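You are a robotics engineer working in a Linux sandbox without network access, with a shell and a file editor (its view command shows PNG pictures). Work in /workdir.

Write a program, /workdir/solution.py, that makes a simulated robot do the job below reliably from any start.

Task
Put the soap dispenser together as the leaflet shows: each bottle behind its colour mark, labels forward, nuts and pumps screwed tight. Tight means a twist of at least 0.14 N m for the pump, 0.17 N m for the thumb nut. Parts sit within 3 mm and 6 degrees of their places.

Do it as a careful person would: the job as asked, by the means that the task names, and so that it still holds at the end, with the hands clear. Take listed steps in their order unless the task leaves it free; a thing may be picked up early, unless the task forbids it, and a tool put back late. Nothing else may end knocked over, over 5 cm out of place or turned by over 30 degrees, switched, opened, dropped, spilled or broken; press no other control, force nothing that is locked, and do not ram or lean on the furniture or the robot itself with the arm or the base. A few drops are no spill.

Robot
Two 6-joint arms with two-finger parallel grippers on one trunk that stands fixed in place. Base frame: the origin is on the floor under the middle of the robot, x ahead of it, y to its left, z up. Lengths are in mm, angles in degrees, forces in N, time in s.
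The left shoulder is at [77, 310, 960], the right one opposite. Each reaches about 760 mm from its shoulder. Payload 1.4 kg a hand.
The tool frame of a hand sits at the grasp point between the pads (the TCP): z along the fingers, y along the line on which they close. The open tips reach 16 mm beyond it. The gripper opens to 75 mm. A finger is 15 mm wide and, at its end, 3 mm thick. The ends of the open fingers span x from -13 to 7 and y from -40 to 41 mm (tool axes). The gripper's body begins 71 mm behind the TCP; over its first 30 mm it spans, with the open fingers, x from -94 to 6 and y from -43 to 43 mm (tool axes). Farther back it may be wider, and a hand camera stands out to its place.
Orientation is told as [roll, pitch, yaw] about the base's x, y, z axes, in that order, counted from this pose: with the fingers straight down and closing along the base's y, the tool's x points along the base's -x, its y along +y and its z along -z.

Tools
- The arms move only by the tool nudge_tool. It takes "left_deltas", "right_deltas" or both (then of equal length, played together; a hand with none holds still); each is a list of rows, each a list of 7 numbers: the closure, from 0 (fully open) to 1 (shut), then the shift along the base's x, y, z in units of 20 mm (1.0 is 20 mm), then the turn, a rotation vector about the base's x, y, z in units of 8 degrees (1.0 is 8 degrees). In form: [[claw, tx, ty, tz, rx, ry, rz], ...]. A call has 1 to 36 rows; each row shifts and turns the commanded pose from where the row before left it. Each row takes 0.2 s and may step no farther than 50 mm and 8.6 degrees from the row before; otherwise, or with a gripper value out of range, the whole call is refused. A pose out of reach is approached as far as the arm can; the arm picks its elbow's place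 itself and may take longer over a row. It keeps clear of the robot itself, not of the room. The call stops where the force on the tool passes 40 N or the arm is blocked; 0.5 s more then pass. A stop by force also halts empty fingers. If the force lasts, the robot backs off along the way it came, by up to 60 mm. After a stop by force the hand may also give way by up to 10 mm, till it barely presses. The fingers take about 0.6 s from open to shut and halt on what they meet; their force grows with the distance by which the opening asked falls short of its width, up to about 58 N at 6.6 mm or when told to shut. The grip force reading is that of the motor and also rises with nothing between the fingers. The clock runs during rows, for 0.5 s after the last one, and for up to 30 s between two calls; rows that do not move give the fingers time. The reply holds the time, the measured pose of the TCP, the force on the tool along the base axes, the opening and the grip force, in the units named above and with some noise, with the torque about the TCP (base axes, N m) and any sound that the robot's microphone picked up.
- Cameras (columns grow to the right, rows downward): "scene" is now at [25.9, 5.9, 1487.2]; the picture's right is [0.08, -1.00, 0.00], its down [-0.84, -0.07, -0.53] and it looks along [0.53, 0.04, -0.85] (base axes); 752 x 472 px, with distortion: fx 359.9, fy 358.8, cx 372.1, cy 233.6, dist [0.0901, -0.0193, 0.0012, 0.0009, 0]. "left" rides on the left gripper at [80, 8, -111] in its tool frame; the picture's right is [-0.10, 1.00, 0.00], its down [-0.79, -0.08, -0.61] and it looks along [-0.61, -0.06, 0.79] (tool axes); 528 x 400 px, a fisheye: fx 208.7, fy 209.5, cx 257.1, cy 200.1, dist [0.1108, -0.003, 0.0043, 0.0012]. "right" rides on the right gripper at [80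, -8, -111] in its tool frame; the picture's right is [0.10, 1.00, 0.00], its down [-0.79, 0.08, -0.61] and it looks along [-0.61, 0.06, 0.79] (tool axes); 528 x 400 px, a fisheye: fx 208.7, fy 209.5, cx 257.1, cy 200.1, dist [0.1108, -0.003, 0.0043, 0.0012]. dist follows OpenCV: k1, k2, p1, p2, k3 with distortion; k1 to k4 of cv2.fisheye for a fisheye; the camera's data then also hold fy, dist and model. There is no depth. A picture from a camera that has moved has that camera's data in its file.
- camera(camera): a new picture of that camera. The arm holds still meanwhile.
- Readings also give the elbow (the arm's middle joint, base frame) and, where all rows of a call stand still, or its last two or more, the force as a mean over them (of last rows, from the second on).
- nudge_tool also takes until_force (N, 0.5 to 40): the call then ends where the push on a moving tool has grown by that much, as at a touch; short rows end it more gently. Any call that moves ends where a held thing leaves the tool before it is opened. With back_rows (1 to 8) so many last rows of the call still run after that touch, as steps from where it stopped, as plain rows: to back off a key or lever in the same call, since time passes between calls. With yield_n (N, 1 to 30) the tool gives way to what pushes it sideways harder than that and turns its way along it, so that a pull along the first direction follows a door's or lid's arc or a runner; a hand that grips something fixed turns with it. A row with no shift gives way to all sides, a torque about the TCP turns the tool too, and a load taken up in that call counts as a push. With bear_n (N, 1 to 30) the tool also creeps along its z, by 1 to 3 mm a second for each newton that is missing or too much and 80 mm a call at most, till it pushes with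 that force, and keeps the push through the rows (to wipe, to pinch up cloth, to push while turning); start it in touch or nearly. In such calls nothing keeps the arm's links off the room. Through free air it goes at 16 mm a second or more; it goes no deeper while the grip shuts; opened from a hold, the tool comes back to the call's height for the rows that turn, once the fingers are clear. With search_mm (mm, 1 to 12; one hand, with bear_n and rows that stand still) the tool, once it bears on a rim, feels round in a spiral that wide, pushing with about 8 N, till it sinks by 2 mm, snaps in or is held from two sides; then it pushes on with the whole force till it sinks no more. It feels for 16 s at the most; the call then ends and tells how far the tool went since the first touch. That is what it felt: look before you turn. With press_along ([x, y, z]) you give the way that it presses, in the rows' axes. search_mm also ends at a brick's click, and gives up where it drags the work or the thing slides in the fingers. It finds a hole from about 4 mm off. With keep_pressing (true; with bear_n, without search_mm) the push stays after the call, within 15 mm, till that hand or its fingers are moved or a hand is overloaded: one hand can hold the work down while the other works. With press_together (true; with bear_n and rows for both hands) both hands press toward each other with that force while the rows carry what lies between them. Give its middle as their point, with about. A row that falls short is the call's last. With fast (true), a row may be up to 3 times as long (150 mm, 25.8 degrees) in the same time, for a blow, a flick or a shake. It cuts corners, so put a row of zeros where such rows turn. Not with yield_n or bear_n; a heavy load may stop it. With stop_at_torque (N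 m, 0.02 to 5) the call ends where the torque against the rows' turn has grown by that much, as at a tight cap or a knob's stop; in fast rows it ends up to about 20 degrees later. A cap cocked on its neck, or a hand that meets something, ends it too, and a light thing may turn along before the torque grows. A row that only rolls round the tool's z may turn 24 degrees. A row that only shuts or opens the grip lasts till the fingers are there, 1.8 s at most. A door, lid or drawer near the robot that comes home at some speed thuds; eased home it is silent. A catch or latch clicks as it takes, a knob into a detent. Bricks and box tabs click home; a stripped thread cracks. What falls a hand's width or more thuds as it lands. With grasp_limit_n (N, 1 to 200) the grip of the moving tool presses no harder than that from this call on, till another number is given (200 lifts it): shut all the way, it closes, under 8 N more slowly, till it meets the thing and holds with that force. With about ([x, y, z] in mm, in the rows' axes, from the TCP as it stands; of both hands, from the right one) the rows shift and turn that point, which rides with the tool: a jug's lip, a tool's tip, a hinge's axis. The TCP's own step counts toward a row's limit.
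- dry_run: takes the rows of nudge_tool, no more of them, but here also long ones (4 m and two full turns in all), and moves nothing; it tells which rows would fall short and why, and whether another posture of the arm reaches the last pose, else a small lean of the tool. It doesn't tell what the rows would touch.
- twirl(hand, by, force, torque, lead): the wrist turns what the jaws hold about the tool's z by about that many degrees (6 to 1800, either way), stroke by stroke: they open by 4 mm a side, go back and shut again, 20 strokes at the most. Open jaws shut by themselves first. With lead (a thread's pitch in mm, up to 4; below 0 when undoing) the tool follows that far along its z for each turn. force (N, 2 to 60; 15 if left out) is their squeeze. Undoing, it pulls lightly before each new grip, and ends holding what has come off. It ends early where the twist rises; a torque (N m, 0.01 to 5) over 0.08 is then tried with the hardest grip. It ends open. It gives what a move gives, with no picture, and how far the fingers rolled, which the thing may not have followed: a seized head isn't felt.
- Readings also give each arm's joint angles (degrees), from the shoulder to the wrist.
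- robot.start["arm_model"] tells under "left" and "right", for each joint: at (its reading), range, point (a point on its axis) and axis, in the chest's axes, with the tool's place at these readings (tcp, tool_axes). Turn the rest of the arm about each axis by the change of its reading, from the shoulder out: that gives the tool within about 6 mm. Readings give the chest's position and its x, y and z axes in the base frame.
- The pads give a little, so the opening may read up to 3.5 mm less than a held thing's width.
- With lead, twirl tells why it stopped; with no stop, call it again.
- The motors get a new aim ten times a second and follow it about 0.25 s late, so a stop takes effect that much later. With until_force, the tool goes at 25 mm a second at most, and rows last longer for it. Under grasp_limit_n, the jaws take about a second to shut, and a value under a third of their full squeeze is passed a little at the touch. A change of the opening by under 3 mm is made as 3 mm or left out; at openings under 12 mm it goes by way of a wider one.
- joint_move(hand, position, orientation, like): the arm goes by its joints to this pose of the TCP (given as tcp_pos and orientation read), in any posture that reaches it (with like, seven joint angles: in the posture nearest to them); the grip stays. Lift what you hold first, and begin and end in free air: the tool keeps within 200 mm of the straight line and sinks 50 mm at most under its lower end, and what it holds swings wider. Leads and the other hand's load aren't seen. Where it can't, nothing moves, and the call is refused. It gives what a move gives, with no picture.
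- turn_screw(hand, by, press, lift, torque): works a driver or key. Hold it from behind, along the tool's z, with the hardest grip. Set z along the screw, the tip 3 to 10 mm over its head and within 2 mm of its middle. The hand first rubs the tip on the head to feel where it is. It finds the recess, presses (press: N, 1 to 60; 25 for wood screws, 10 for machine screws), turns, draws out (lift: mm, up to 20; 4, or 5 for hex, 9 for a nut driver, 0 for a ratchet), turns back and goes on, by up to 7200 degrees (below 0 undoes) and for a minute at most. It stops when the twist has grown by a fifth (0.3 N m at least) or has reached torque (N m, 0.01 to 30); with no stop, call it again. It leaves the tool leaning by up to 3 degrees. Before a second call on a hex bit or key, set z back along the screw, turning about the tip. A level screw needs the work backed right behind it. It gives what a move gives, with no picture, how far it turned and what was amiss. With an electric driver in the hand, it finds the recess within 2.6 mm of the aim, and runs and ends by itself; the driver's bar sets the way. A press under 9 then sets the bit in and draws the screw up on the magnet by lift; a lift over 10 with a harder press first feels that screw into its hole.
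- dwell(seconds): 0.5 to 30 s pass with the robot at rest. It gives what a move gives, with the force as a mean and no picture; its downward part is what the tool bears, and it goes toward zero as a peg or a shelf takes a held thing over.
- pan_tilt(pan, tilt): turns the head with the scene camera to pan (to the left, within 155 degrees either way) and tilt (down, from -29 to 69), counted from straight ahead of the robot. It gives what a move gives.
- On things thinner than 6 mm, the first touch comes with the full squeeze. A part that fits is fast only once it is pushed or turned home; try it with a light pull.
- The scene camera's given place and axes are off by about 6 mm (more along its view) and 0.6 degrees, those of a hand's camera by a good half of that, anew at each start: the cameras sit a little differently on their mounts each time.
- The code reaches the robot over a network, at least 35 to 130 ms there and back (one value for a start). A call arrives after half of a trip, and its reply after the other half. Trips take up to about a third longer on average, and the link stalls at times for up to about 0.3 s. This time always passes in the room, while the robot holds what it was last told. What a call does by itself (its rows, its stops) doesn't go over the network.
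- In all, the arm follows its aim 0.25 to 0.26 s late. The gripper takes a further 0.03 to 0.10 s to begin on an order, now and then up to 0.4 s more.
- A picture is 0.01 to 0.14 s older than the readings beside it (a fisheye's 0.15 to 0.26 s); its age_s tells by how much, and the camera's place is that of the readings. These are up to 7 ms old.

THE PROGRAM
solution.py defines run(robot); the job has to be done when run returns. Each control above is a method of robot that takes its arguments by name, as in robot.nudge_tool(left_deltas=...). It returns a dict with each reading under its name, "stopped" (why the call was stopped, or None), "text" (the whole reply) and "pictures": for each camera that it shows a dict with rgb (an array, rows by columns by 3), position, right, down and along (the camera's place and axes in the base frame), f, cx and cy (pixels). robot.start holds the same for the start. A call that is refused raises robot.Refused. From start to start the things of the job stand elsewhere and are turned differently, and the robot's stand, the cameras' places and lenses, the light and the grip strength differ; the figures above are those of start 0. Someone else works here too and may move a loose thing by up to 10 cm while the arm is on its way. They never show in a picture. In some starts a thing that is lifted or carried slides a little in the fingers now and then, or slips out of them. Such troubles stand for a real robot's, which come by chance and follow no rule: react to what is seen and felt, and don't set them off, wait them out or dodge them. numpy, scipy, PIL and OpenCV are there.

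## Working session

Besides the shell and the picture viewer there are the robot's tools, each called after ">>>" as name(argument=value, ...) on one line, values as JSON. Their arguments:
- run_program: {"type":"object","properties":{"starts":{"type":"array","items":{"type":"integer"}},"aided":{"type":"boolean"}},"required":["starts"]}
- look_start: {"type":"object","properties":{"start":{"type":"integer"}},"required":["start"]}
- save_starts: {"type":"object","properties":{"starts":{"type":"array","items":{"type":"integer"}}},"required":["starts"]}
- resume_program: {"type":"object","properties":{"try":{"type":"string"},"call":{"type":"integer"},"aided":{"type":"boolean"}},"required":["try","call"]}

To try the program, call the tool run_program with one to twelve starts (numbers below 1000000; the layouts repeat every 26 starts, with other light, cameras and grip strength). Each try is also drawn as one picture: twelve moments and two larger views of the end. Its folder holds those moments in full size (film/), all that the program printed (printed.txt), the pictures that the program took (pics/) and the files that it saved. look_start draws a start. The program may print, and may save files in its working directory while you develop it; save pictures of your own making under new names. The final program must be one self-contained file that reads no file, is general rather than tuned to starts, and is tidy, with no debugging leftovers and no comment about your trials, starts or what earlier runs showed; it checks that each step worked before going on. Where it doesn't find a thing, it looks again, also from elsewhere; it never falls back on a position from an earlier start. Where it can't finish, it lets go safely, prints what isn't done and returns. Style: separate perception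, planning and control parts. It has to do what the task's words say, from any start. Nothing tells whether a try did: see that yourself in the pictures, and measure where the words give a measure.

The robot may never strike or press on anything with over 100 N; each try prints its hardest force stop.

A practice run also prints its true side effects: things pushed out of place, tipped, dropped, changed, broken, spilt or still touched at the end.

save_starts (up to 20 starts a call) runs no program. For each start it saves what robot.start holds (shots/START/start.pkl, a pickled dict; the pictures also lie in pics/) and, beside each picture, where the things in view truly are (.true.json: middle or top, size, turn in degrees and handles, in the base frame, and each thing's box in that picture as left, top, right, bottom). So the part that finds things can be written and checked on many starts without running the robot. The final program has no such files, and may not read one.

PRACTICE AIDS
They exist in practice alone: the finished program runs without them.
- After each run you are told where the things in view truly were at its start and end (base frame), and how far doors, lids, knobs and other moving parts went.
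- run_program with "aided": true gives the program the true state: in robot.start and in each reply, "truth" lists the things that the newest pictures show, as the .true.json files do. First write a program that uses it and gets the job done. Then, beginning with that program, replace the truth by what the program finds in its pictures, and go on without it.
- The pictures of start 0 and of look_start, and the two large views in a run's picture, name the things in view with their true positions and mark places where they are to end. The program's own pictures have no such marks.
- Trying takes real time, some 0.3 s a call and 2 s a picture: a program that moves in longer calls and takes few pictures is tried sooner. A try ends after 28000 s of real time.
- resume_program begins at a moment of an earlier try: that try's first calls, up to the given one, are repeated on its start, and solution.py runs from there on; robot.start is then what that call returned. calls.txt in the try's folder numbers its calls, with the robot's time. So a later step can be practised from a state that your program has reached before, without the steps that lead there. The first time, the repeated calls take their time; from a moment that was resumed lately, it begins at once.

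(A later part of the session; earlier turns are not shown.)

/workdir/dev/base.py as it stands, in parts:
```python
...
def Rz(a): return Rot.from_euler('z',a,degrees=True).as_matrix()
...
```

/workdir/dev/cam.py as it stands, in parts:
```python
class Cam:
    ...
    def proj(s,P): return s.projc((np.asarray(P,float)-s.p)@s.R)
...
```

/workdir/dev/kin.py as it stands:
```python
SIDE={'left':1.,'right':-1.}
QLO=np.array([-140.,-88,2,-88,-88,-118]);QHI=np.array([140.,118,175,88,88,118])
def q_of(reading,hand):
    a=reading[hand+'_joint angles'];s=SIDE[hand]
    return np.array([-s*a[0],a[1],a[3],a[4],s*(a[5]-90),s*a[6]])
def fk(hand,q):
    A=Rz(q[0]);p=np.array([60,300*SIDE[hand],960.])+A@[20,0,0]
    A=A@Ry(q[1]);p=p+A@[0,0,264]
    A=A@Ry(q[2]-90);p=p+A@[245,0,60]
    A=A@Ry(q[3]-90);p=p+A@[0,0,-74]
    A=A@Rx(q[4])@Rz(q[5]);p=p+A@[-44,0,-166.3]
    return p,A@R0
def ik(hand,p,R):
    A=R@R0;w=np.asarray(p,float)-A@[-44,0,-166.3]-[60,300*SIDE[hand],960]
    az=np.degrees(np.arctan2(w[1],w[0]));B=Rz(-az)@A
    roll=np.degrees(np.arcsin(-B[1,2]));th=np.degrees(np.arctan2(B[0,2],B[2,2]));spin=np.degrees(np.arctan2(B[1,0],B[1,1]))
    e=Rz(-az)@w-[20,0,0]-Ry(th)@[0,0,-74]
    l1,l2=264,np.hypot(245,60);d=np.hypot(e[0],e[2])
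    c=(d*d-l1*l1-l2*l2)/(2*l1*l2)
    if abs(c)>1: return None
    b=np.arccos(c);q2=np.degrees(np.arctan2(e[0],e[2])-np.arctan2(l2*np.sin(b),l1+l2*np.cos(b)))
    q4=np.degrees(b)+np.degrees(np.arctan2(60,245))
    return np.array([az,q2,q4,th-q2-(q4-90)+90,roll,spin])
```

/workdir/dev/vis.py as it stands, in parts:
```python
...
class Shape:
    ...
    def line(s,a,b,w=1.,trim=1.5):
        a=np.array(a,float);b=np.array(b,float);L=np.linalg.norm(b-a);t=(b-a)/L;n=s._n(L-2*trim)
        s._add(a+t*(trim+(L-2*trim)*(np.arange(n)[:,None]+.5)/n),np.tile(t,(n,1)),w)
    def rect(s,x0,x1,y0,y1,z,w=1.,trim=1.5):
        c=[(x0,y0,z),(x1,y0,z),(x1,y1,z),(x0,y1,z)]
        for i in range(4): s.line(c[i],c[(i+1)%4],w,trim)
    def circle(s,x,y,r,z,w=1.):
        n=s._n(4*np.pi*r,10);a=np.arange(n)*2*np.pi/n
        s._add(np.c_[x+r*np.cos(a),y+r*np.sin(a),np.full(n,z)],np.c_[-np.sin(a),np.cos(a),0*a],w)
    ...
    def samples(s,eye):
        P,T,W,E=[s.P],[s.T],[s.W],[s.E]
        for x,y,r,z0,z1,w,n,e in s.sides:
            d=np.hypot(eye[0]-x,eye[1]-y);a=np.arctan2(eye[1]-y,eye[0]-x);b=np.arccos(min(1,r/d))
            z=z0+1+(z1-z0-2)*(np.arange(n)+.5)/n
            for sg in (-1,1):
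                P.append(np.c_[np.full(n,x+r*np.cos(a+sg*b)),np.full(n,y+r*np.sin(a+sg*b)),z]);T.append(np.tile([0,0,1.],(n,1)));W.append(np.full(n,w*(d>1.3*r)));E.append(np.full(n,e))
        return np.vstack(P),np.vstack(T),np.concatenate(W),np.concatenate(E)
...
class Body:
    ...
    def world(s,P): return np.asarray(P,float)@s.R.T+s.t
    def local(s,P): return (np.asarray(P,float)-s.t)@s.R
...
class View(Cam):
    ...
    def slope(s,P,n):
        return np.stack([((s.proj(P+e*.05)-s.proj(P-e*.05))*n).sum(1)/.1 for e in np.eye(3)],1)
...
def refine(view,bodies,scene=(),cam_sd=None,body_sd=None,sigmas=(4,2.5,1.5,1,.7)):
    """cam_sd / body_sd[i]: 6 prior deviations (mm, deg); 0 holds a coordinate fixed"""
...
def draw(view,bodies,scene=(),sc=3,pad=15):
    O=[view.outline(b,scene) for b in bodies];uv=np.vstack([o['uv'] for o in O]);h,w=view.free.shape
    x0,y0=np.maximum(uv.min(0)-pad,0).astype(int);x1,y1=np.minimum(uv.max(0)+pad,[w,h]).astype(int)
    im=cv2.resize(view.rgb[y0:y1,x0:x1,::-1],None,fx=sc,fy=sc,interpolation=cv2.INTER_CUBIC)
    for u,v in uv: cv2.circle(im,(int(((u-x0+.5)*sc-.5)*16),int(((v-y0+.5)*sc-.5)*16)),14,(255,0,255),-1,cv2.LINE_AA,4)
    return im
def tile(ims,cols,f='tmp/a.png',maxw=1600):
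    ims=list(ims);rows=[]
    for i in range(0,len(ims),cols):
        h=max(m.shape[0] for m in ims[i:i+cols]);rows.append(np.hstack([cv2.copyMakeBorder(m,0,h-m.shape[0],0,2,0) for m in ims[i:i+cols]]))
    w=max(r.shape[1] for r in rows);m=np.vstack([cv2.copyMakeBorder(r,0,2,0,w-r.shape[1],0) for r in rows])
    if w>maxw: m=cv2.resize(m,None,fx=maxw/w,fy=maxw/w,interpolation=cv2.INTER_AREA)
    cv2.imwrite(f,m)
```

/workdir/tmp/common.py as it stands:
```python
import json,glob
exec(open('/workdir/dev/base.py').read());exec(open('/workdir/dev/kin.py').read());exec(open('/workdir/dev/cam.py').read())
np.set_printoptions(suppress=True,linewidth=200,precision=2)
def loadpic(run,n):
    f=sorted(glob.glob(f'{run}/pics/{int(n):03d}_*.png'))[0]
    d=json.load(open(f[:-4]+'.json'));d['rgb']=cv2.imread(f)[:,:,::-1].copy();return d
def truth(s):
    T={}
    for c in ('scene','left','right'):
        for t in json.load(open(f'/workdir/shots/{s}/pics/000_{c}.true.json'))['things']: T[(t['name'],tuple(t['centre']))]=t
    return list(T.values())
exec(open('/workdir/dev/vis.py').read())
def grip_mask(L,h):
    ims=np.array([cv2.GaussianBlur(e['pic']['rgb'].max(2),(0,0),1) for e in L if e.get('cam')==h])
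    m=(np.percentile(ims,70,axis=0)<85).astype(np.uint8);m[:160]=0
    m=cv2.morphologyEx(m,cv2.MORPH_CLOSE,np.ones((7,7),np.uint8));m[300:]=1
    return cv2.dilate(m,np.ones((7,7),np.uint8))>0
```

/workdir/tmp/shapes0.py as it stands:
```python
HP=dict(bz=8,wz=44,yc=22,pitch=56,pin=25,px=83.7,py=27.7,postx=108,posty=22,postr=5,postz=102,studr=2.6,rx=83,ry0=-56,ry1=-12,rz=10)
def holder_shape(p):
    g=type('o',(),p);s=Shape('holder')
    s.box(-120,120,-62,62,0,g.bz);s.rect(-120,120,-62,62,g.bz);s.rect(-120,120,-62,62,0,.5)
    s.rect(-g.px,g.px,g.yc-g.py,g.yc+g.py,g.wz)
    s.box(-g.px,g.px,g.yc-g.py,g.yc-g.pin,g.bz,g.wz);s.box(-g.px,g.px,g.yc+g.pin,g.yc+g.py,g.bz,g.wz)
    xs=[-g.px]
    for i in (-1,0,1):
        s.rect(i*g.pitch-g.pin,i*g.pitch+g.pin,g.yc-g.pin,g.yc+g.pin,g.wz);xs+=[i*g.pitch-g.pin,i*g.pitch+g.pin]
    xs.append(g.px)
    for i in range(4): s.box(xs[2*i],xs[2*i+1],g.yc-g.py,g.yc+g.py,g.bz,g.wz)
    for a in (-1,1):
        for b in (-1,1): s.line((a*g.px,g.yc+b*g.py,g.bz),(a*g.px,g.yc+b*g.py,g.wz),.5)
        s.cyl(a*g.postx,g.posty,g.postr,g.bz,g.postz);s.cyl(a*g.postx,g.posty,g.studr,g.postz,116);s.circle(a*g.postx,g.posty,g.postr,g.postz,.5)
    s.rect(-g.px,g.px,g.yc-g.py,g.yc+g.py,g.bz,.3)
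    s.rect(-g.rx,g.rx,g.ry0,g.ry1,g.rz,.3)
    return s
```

View /workdir/tmp/a.png

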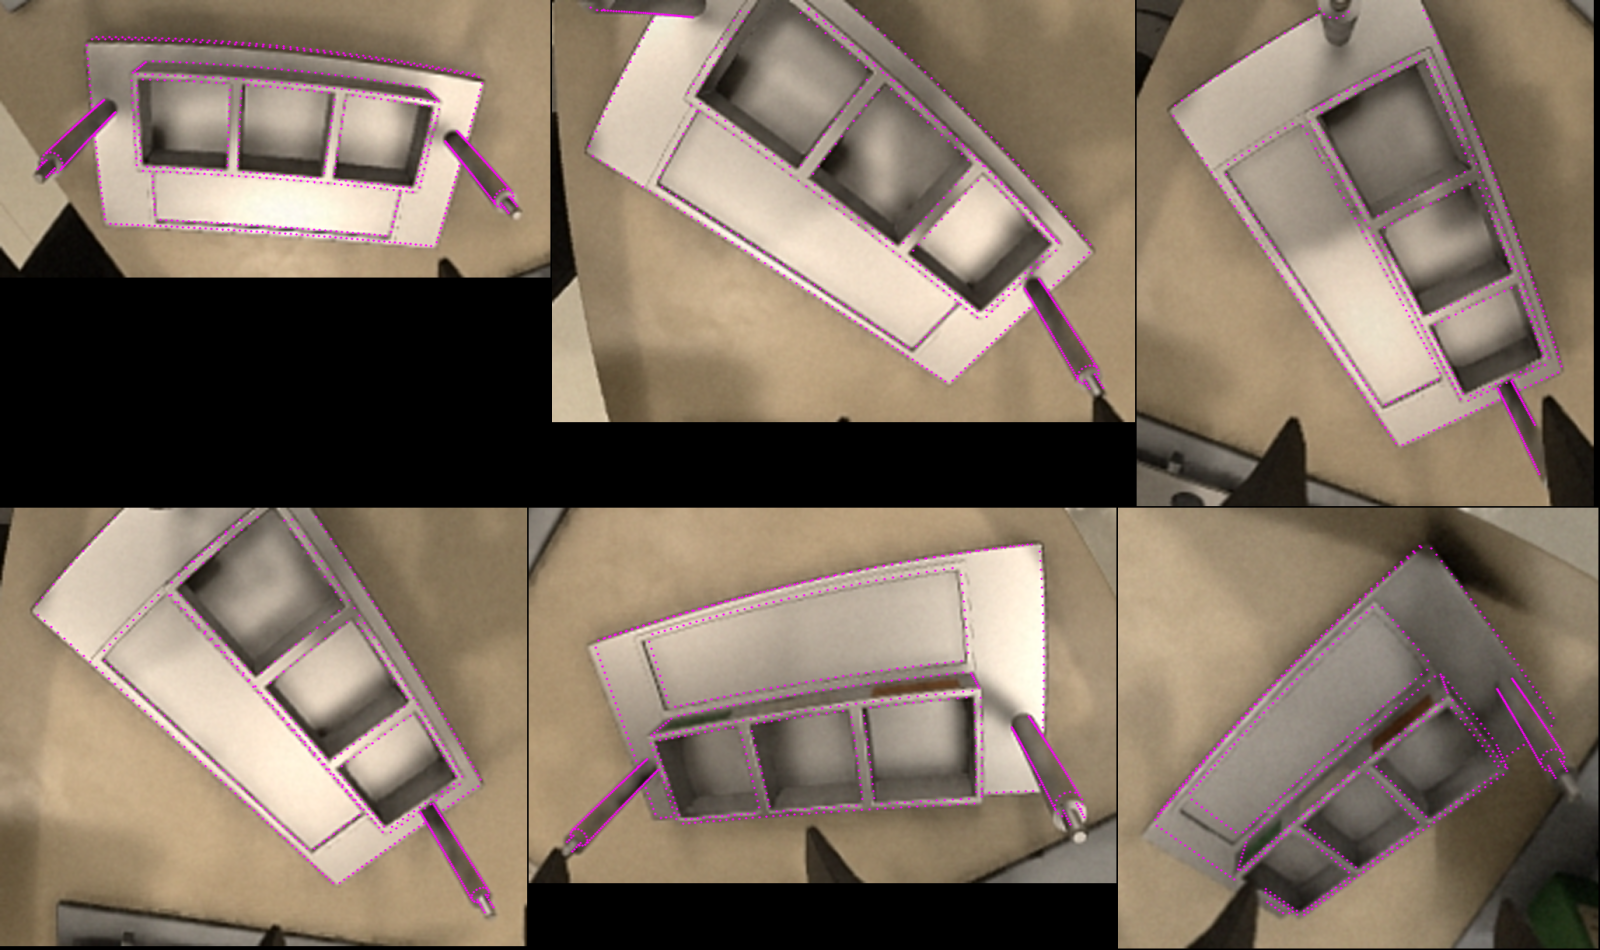

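```bash
cd /workdir; cat >> tmp/common.py <<'E'
def fit_dims(make,P,items,free,sigmas=(2.5,2,1.5,1.2,1,.8,.7,.7),verbose=True):
    """items: (view, [bodies], scene, cam_sd, body_sd); bodies whose shape.name matches make(P).name share dims"""
    Shape.COUNTS={};P=dict(P);name=make(P).name
    for sig in sigmas:
        S=make(P);Sd=[make({**P,k:P[k]+.05}) for k in free];HH=np.eye(len(free))*.02;gg=np.zeros(len(free));cs=[]
        for v,bodies,scene,cam_sd,body_sd in items:
            for b in list(bodies)+list(scene):
                if b.shape.name==name: b.shape=S
            O,_=refine(v,bodies,scene,cam_sd,body_sd,sigmas=(sig,))
            sd=np.concatenate([np.zeros(6) if x is None else np.array(x,float) for x in [cam_sd]+list(body_sd or [None]*len(bodies))]).reshape(-1,6);sd[:,3:]=np.radians(sd[:,3:]);sd=sd.ravel();act=sd>0
            Js=[];ws=[];rs=[]
            for i,(b,o) in enumerate(zip(bodies,O)):
                if not len(o['P']): continue
                Pw=b.world(o['Pl']);G=v.slope(Pw,o['n']);J=np.zeros((len(Pw),len(sd)+len(free)))
                J[:,:3]=-G;J[:,3:6]=-np.cross(Pw-v.p,G);J[:,6*i+6:6*i+9]=G;J[:,6*i+9:6*i+12]=np.cross(Pw-b.t,G)
                if b.shape.name==name:
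                    eye=b.local(v.p);P0=S.samples(eye)[0][o['idx']]
                    for k,s2 in enumerate(Sd): J[:,len(sd)+k]=(((s2.samples(eye)[0][o['idx']]-P0)@b.R.T)*G).sum(1)/.05
                    cs.append(o['c'].mean())
                Js.append(J);ws.append(o['c']*o['w']/(1+sig**2));rs.append(o['r'])
            if not Js: continue
            J=np.vstack(Js)[:,np.r_[act,np.ones(len(free),bool)]];w=np.concatenate(ws);r=np.concatenate(rs);H=J.T@(J*w[:,None]);g=J.T@(w*r);n=act.sum()
            A=H[:n,:n]+np.diag(1/sd[act]**2);K=np.linalg.solve(A,H[:n,n:]).T if n else np.zeros((len(free),0))
            HH+=H[n:,n:]-K@H[:n,n:];gg+=g[n:]-K@g[:n]
        d=np.linalg.solve(HH,gg)*1.5
        for k,x in zip(free,d): P[k]=round(P[k]+float(x),2)
        if verbose: print(sig,round(np.mean(cs),3),{k:P[k] for k in free})
    Shape.COUNTS=None
    S=make(P)
    for v,bodies,scene,_,_ in items:
        for b in list(bodies)+list(scene):
            if b.shape.name==name: b.shape=S
    return P
E
cat > tmp/f2.py <<'E'
exec(open('tmp/common.py').read());exec(open('tmp/shapes0.py').read())
OUT=pickle.load(open('tmp/hold_poses.pkl','rb'));items=[];Ls={}
HP.update(bz=6,wz=40,postz=99)
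for run,i,p,R in OUT:
    if run not in Ls: L=pickle.load(open(f'runs/{run}/log.pkl','rb'));Ls[run]=(L,{h:grip_mask(L,h) for h in SIDE})
    L,M=Ls[run];e=L[i];t={t['name']:t for t in L[0]['truth']}['dispenser holder']
    v=View(e['pic'],M[e['cam']]);v.p,v.R=p,R
    items.append((v,[Body(holder_shape(HP),[*t['centre'][:2],740],Rz(t['yaw']))],(),[20]*3+[5]*3,None))
P=fit_dims(holder_shape,HP,items,list(HP),sigmas=(3,3,2.5,2.5,2,2,1.5,1.5,1.2,1,.8,.7,.7,.7))
pickle.dump([(o[0],o[1],it[0].p,it[0].R) for o,it in zip(OUT,items)],open('tmp/hold_poses2.pkl','wb'))
tile([draw(*items[i][:2],sc=4) for i in (4,15,17,38)],2)
E
python3 tmp/f2.py | awk 'NR%3==2'
```

```text
3 0.876 {'bz': 0.29, 'wz': 27.08, 'yc': 21.91, 'pitch': 56.64, 'pin': 27.72, 'px': 84.19, 'py': 28.05, 'postx': 110.12, 'posty': 22.06, 'postr': 4.86, 'postz': 94.29, 'studr': 2.8, 'rx': 84.53, 'ry0': -59.86, 'ry1': -8.96, 'rz': -0.46}
2 0.851 {'bz': 0.24, 'wz': 25.65, 'yc': 22.26, 'pitch': 56.43, 'pin': 27.77, 'px': 84.44, 'py': 27.91, 'postx': 109.92, 'posty': 22.05, 'postr': 5.48, 'postz': 93.75, 'studr': 2.23, 'rx': 84.53, 'ry0': -59.86, 'ry1': -8.96, 'rz': -0.46}
1.5 0.835 {'bz': -0.34, 'wz': 24.61, 'yc': 22.57, 'pitch': 56.52, 'pin': 27.75, 'px': 84.59, 'py': 27.9, 'postx': 109.41, 'posty': 22.17, 'postr': 5.62, 'postz': 94.08, 'studr': 2.52, 'rx': 84.53, 'ry0': -59.86, 'ry1': -8.96, 'rz': -0.46}
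0.8 0.784 {'bz': -1.09, 'wz': 23.05, 'yc': 22.67, 'pitch': 56.9, 'pin': 27.95, 'px': 85.03, 'py': 27.76, 'postx': 109.13, 'posty': 22.28, 'postr': 5.76, 'postz': 93.93, 'studr': 2.71, 'rx': 84.53, 'ry0': -59.86, 'ry1': -8.96, 'rz': -0.46}
0.7 0.769 {'bz': -0.81, 'wz': 23.04, 'yc': 22.69, 'pitch': 56.95, 'pin': 27.93, 'px': 85.05, 'py': 27.77, 'postx': 109.12, 'posty': 22.28, 'postr': 5.76, 'postz': 94.02, 'studr': 2.78, 'rx': 84.53, 'ry0': -59.86, 'ry1': -8.96, 'rz': -0.46}
```

View /workdir/tmp/a.png

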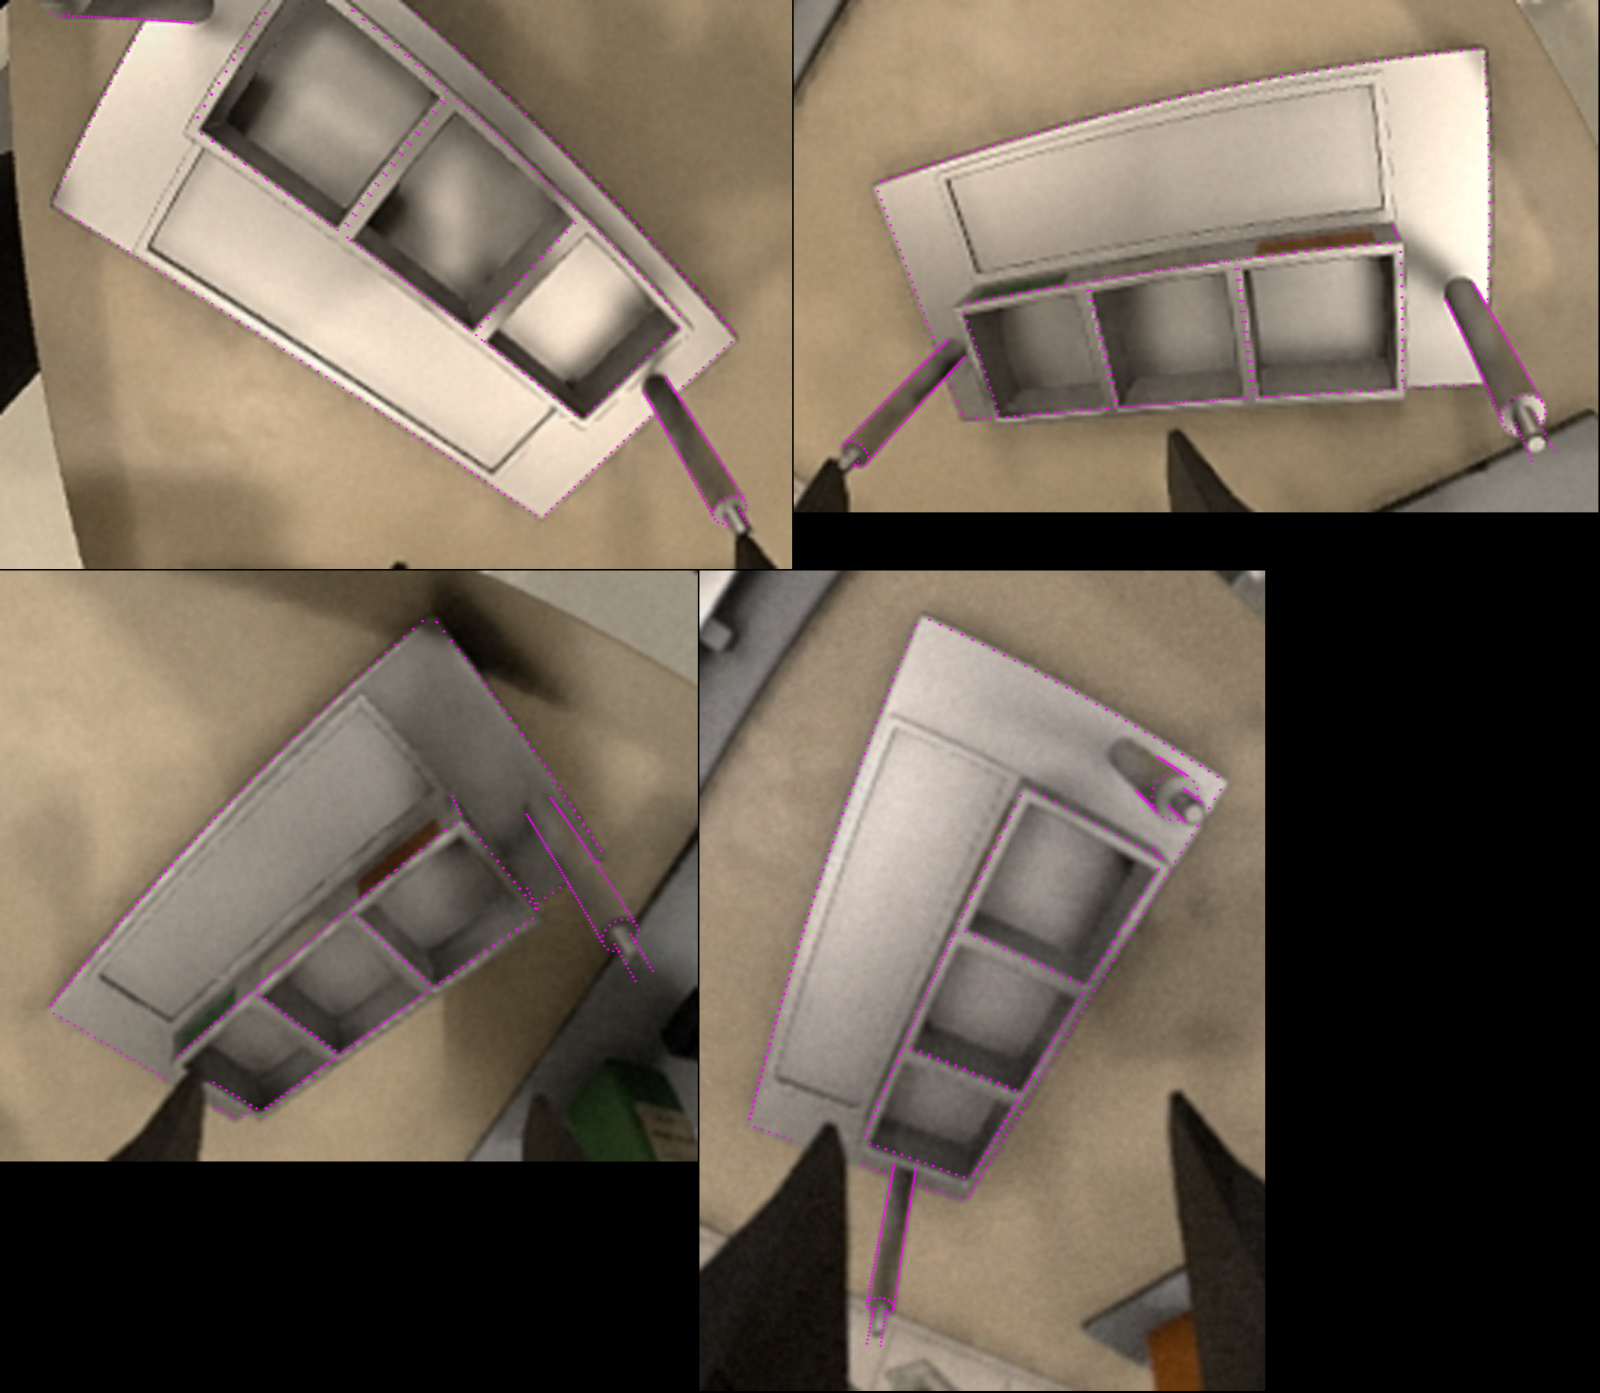

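```bash
cd /workdir; cat > tmp/shapes0.py <<'E'
HP=dict(bz=6,wz=32,yc=22,pitch=56,pin=25,piny=25,px=84.5,py=28.5,postx=108,posty=22,postr=5.5,postz=100,studr=2.6,rx=81,ry0=-55,ry1=-13,rz=8,rw=3)
def holder_shape(p):
    g=type('o',(),p);s=Shape('holder')
    s.box(-120,120,-62,62,0,g.bz);s.rect(-120,120,-62,62,g.bz);s.rect(-120,120,-62,62,0,.5)
    s.rect(-g.px,g.px,g.yc-g.py,g.yc+g.py,g.wz,.5)
    s.box(-g.px,g.px,g.yc-g.py,g.yc-g.piny,g.bz,g.wz);s.box(-g.px,g.px,g.yc+g.piny,g.yc+g.py,g.bz,g.wz)
    xs=[-g.px]
    for i in (-1,0,1):
        s.rect(i*g.pitch-g.pin,i*g.pitch+g.pin,g.yc-g.piny,g.yc+g.piny,g.wz);xs+=[i*g.pitch-g.pin,i*g.pitch+g.pin]
    xs.append(g.px)
    for i in range(4): s.box(xs[2*i],xs[2*i+1],g.yc-g.py,g.yc+g.py,g.bz,g.wz)
    for a in (-1,1):
        for b in (-1,1): s.line((a*g.px,g.yc+b*g.py,g.bz),(a*g.px,g.yc+b*g.py,g.wz),.5)
        s.cyl(a*g.postx,g.posty,g.postr,g.bz,g.postz,.5);s.cyl(a*g.postx,g.posty,g.studr,g.postz,117,.5);s.circle(a*g.postx,g.posty,g.postr,g.postz,1);s.circle(a*g.postx,g.posty,g.studr,117,1)
        s.circle(a*g.postx,g.posty,g.postr,g.bz,1)
    s.rect(-g.rx,g.rx,g.ry0,g.ry1,g.rz,.3)
    return s
E
sed -i 's/^HP.update.*//; s/^P=fit_dims.*/P=fit_dims(holder_shape,HP,items,["wz","yc","postx","posty","postz"],sigmas=(4,3,2.5,2,1.5,1.2,1));P=fit_dims(holder_shape,P,items,[k for k in P if k!="rw"],sigmas=(1,.8,.8,.7,.7,.7,.7,.7,.7,.7))/' tmp/f2.py; python3 tmp/f2.py | awk 'NR%3==2'
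```

```text
3 0.875 {'wz': 34.36, 'yc': 21.49, 'postx': 108.52, 'posty': 21.56, 'postz': 103.32}
1.5 0.832 {'wz': 34.64, 'yc': 21.82, 'postx': 108.69, 'posty': 21.95, 'postz': 101.53}
1 0.797 {'bz': 7.65, 'wz': 35.27, 'yc': 22.13, 'pitch': 56.82, 'pin': 25.57, 'piny': 25.42, 'px': 85.19, 'py': 29.09, 'postx': 109.52, 'posty': 22.42, 'postr': 5.77, 'postz': 101.41, 'studr': 2.34, 'rx': 81.89, 'ry0': -55.46, 'ry1': -12.75, 'rz': 8.56}
0.7 0.766 {'bz': 9.01, 'wz': 36.81, 'yc': 22.17, 'pitch': 56.65, 'pin': 25.5, 'piny': 25.32, 'px': 85.76, 'py': 29.24, 'postx': 109.37, 'posty': 22.49, 'postr': 5.76, 'postz': 102.32, 'studr': 2.17, 'rx': 82.14, 'ry0': -55.87, 'ry1': -12.55, 'rz': 8.73}
0.7 0.77 {'bz': 9.59, 'wz': 37.4, 'yc': 22.18, 'pitch': 56.66, 'pin': 25.5, 'piny': 25.32, 'px': 85.83, 'py': 29.24, 'postx': 109.38, 'posty': 22.47, 'postr': 5.77, 'postz': 102.76, 'studr': 2.15, 'rx': 82.14, 'ry0': -55.87, 'ry1': -12.55, 'rz': 8.73}
0.7 0.771 {'bz': 9.78, 'wz': 37.59, 'yc': 22.19, 'pitch': 56.66, 'pin': 25.5, 'piny': 25.32, 'px': 85.83, 'py': 29.24, 'postx': 109.39, 'posty': 22.48, 'postr': 5.77, 'postz': 102.89, 'studr': 2.21, 'rx': 82.14, 'ry0': -55.87, 'ry1': -12.55, 'rz': 8.73}
```

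View /workdir/tmp/a.png

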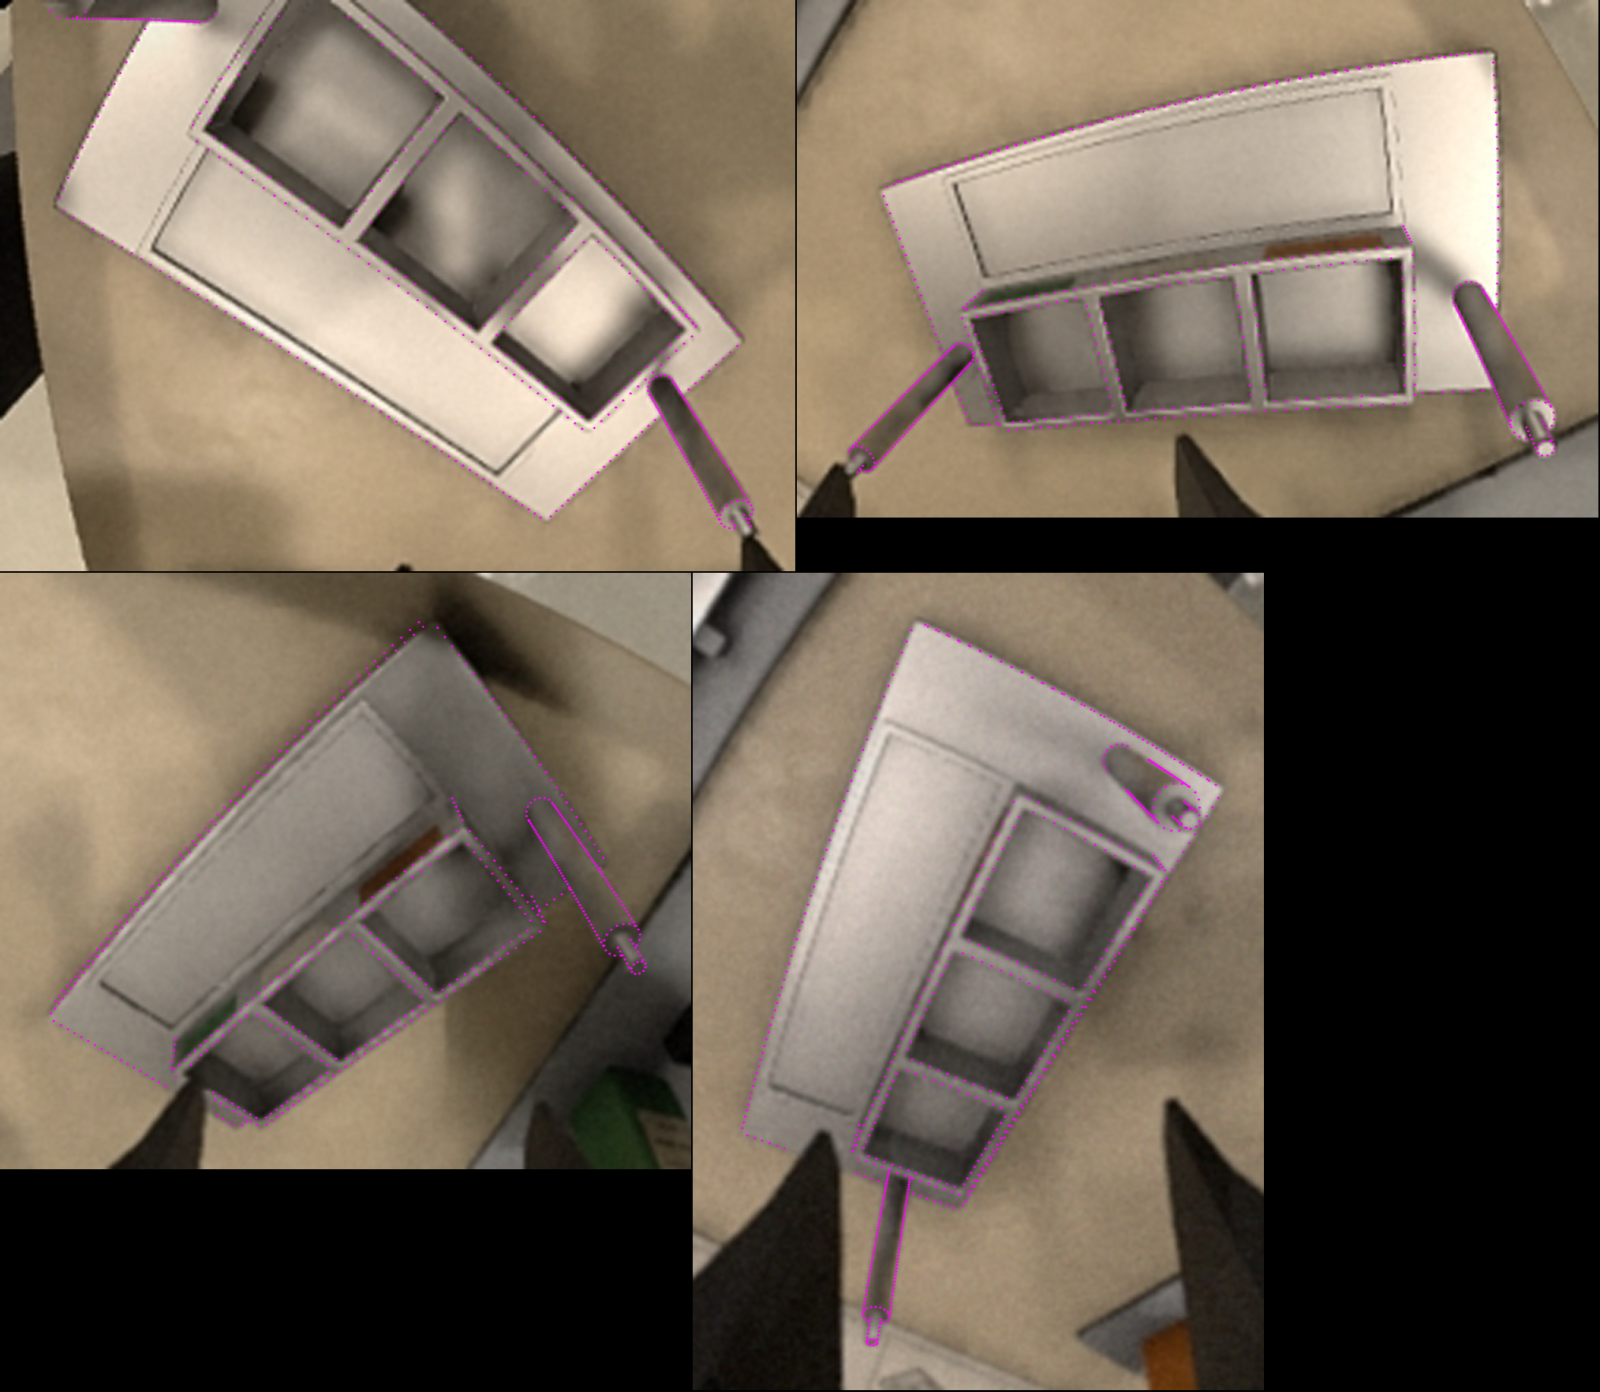

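```bash
cd /workdir; cat > tmp/crop.py <<'E'
exec(open('tmp/common.py').read())
ims=[]
def crops(name,runs,n,rad,cam,zoff=0):
    C=[]
    for run in runs:
        L=pickle.load(open(f'runs/{run}/log.pkl','rb'));M=grip_mask(L,cam)
        for t in L[0]['truth']:
            if t['name']!=name: continue
            for e in L[1:]:
                if e['cam']!=cam: continue
                c=Cam(e['pic']);P=np.array(t['centre'])+[0,0,zoff];uv=c.proj(P);d=np.linalg.norm(P-c.p);r=int(rad*215/d+14)
                u,v=uv.astype(int)
                if r<u<528-r and r<v<400-r and not M[v-r//2:v+r//2,u-r//2:u+r//2].any(): C.append((d,e,u,v,r,(c.p[2]-P[2])/d))
    C.sort(key=lambda c:c[0]*(.6+.4*c[5]))
    for d,e,u,v,r,_ in C[:2*n:2]:
        im=e['pic']['rgb'][v-r:v+r,u-r:u+r,::-1];im=(255*(im/255)**.7).astype(np.uint8);ims.append(cv2.resize(im,(400,400),interpolation=cv2.INTER_CUBIC)[::-1,::-1])
R=('006_start13','006_start3','006_start18')
crops('shampoo refill bottle',R,2,60,'left');crops('conditioner refill bottle',R,4,60,'left');crops('body wash refill bottle',R,2,60,'left');crops('drip pan',R,2,80,'left');crops('thumb nut',R,2,14,'right')
tile(ims,4)
E
python3 tmp/crop.py
```

```text
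(no output)
```

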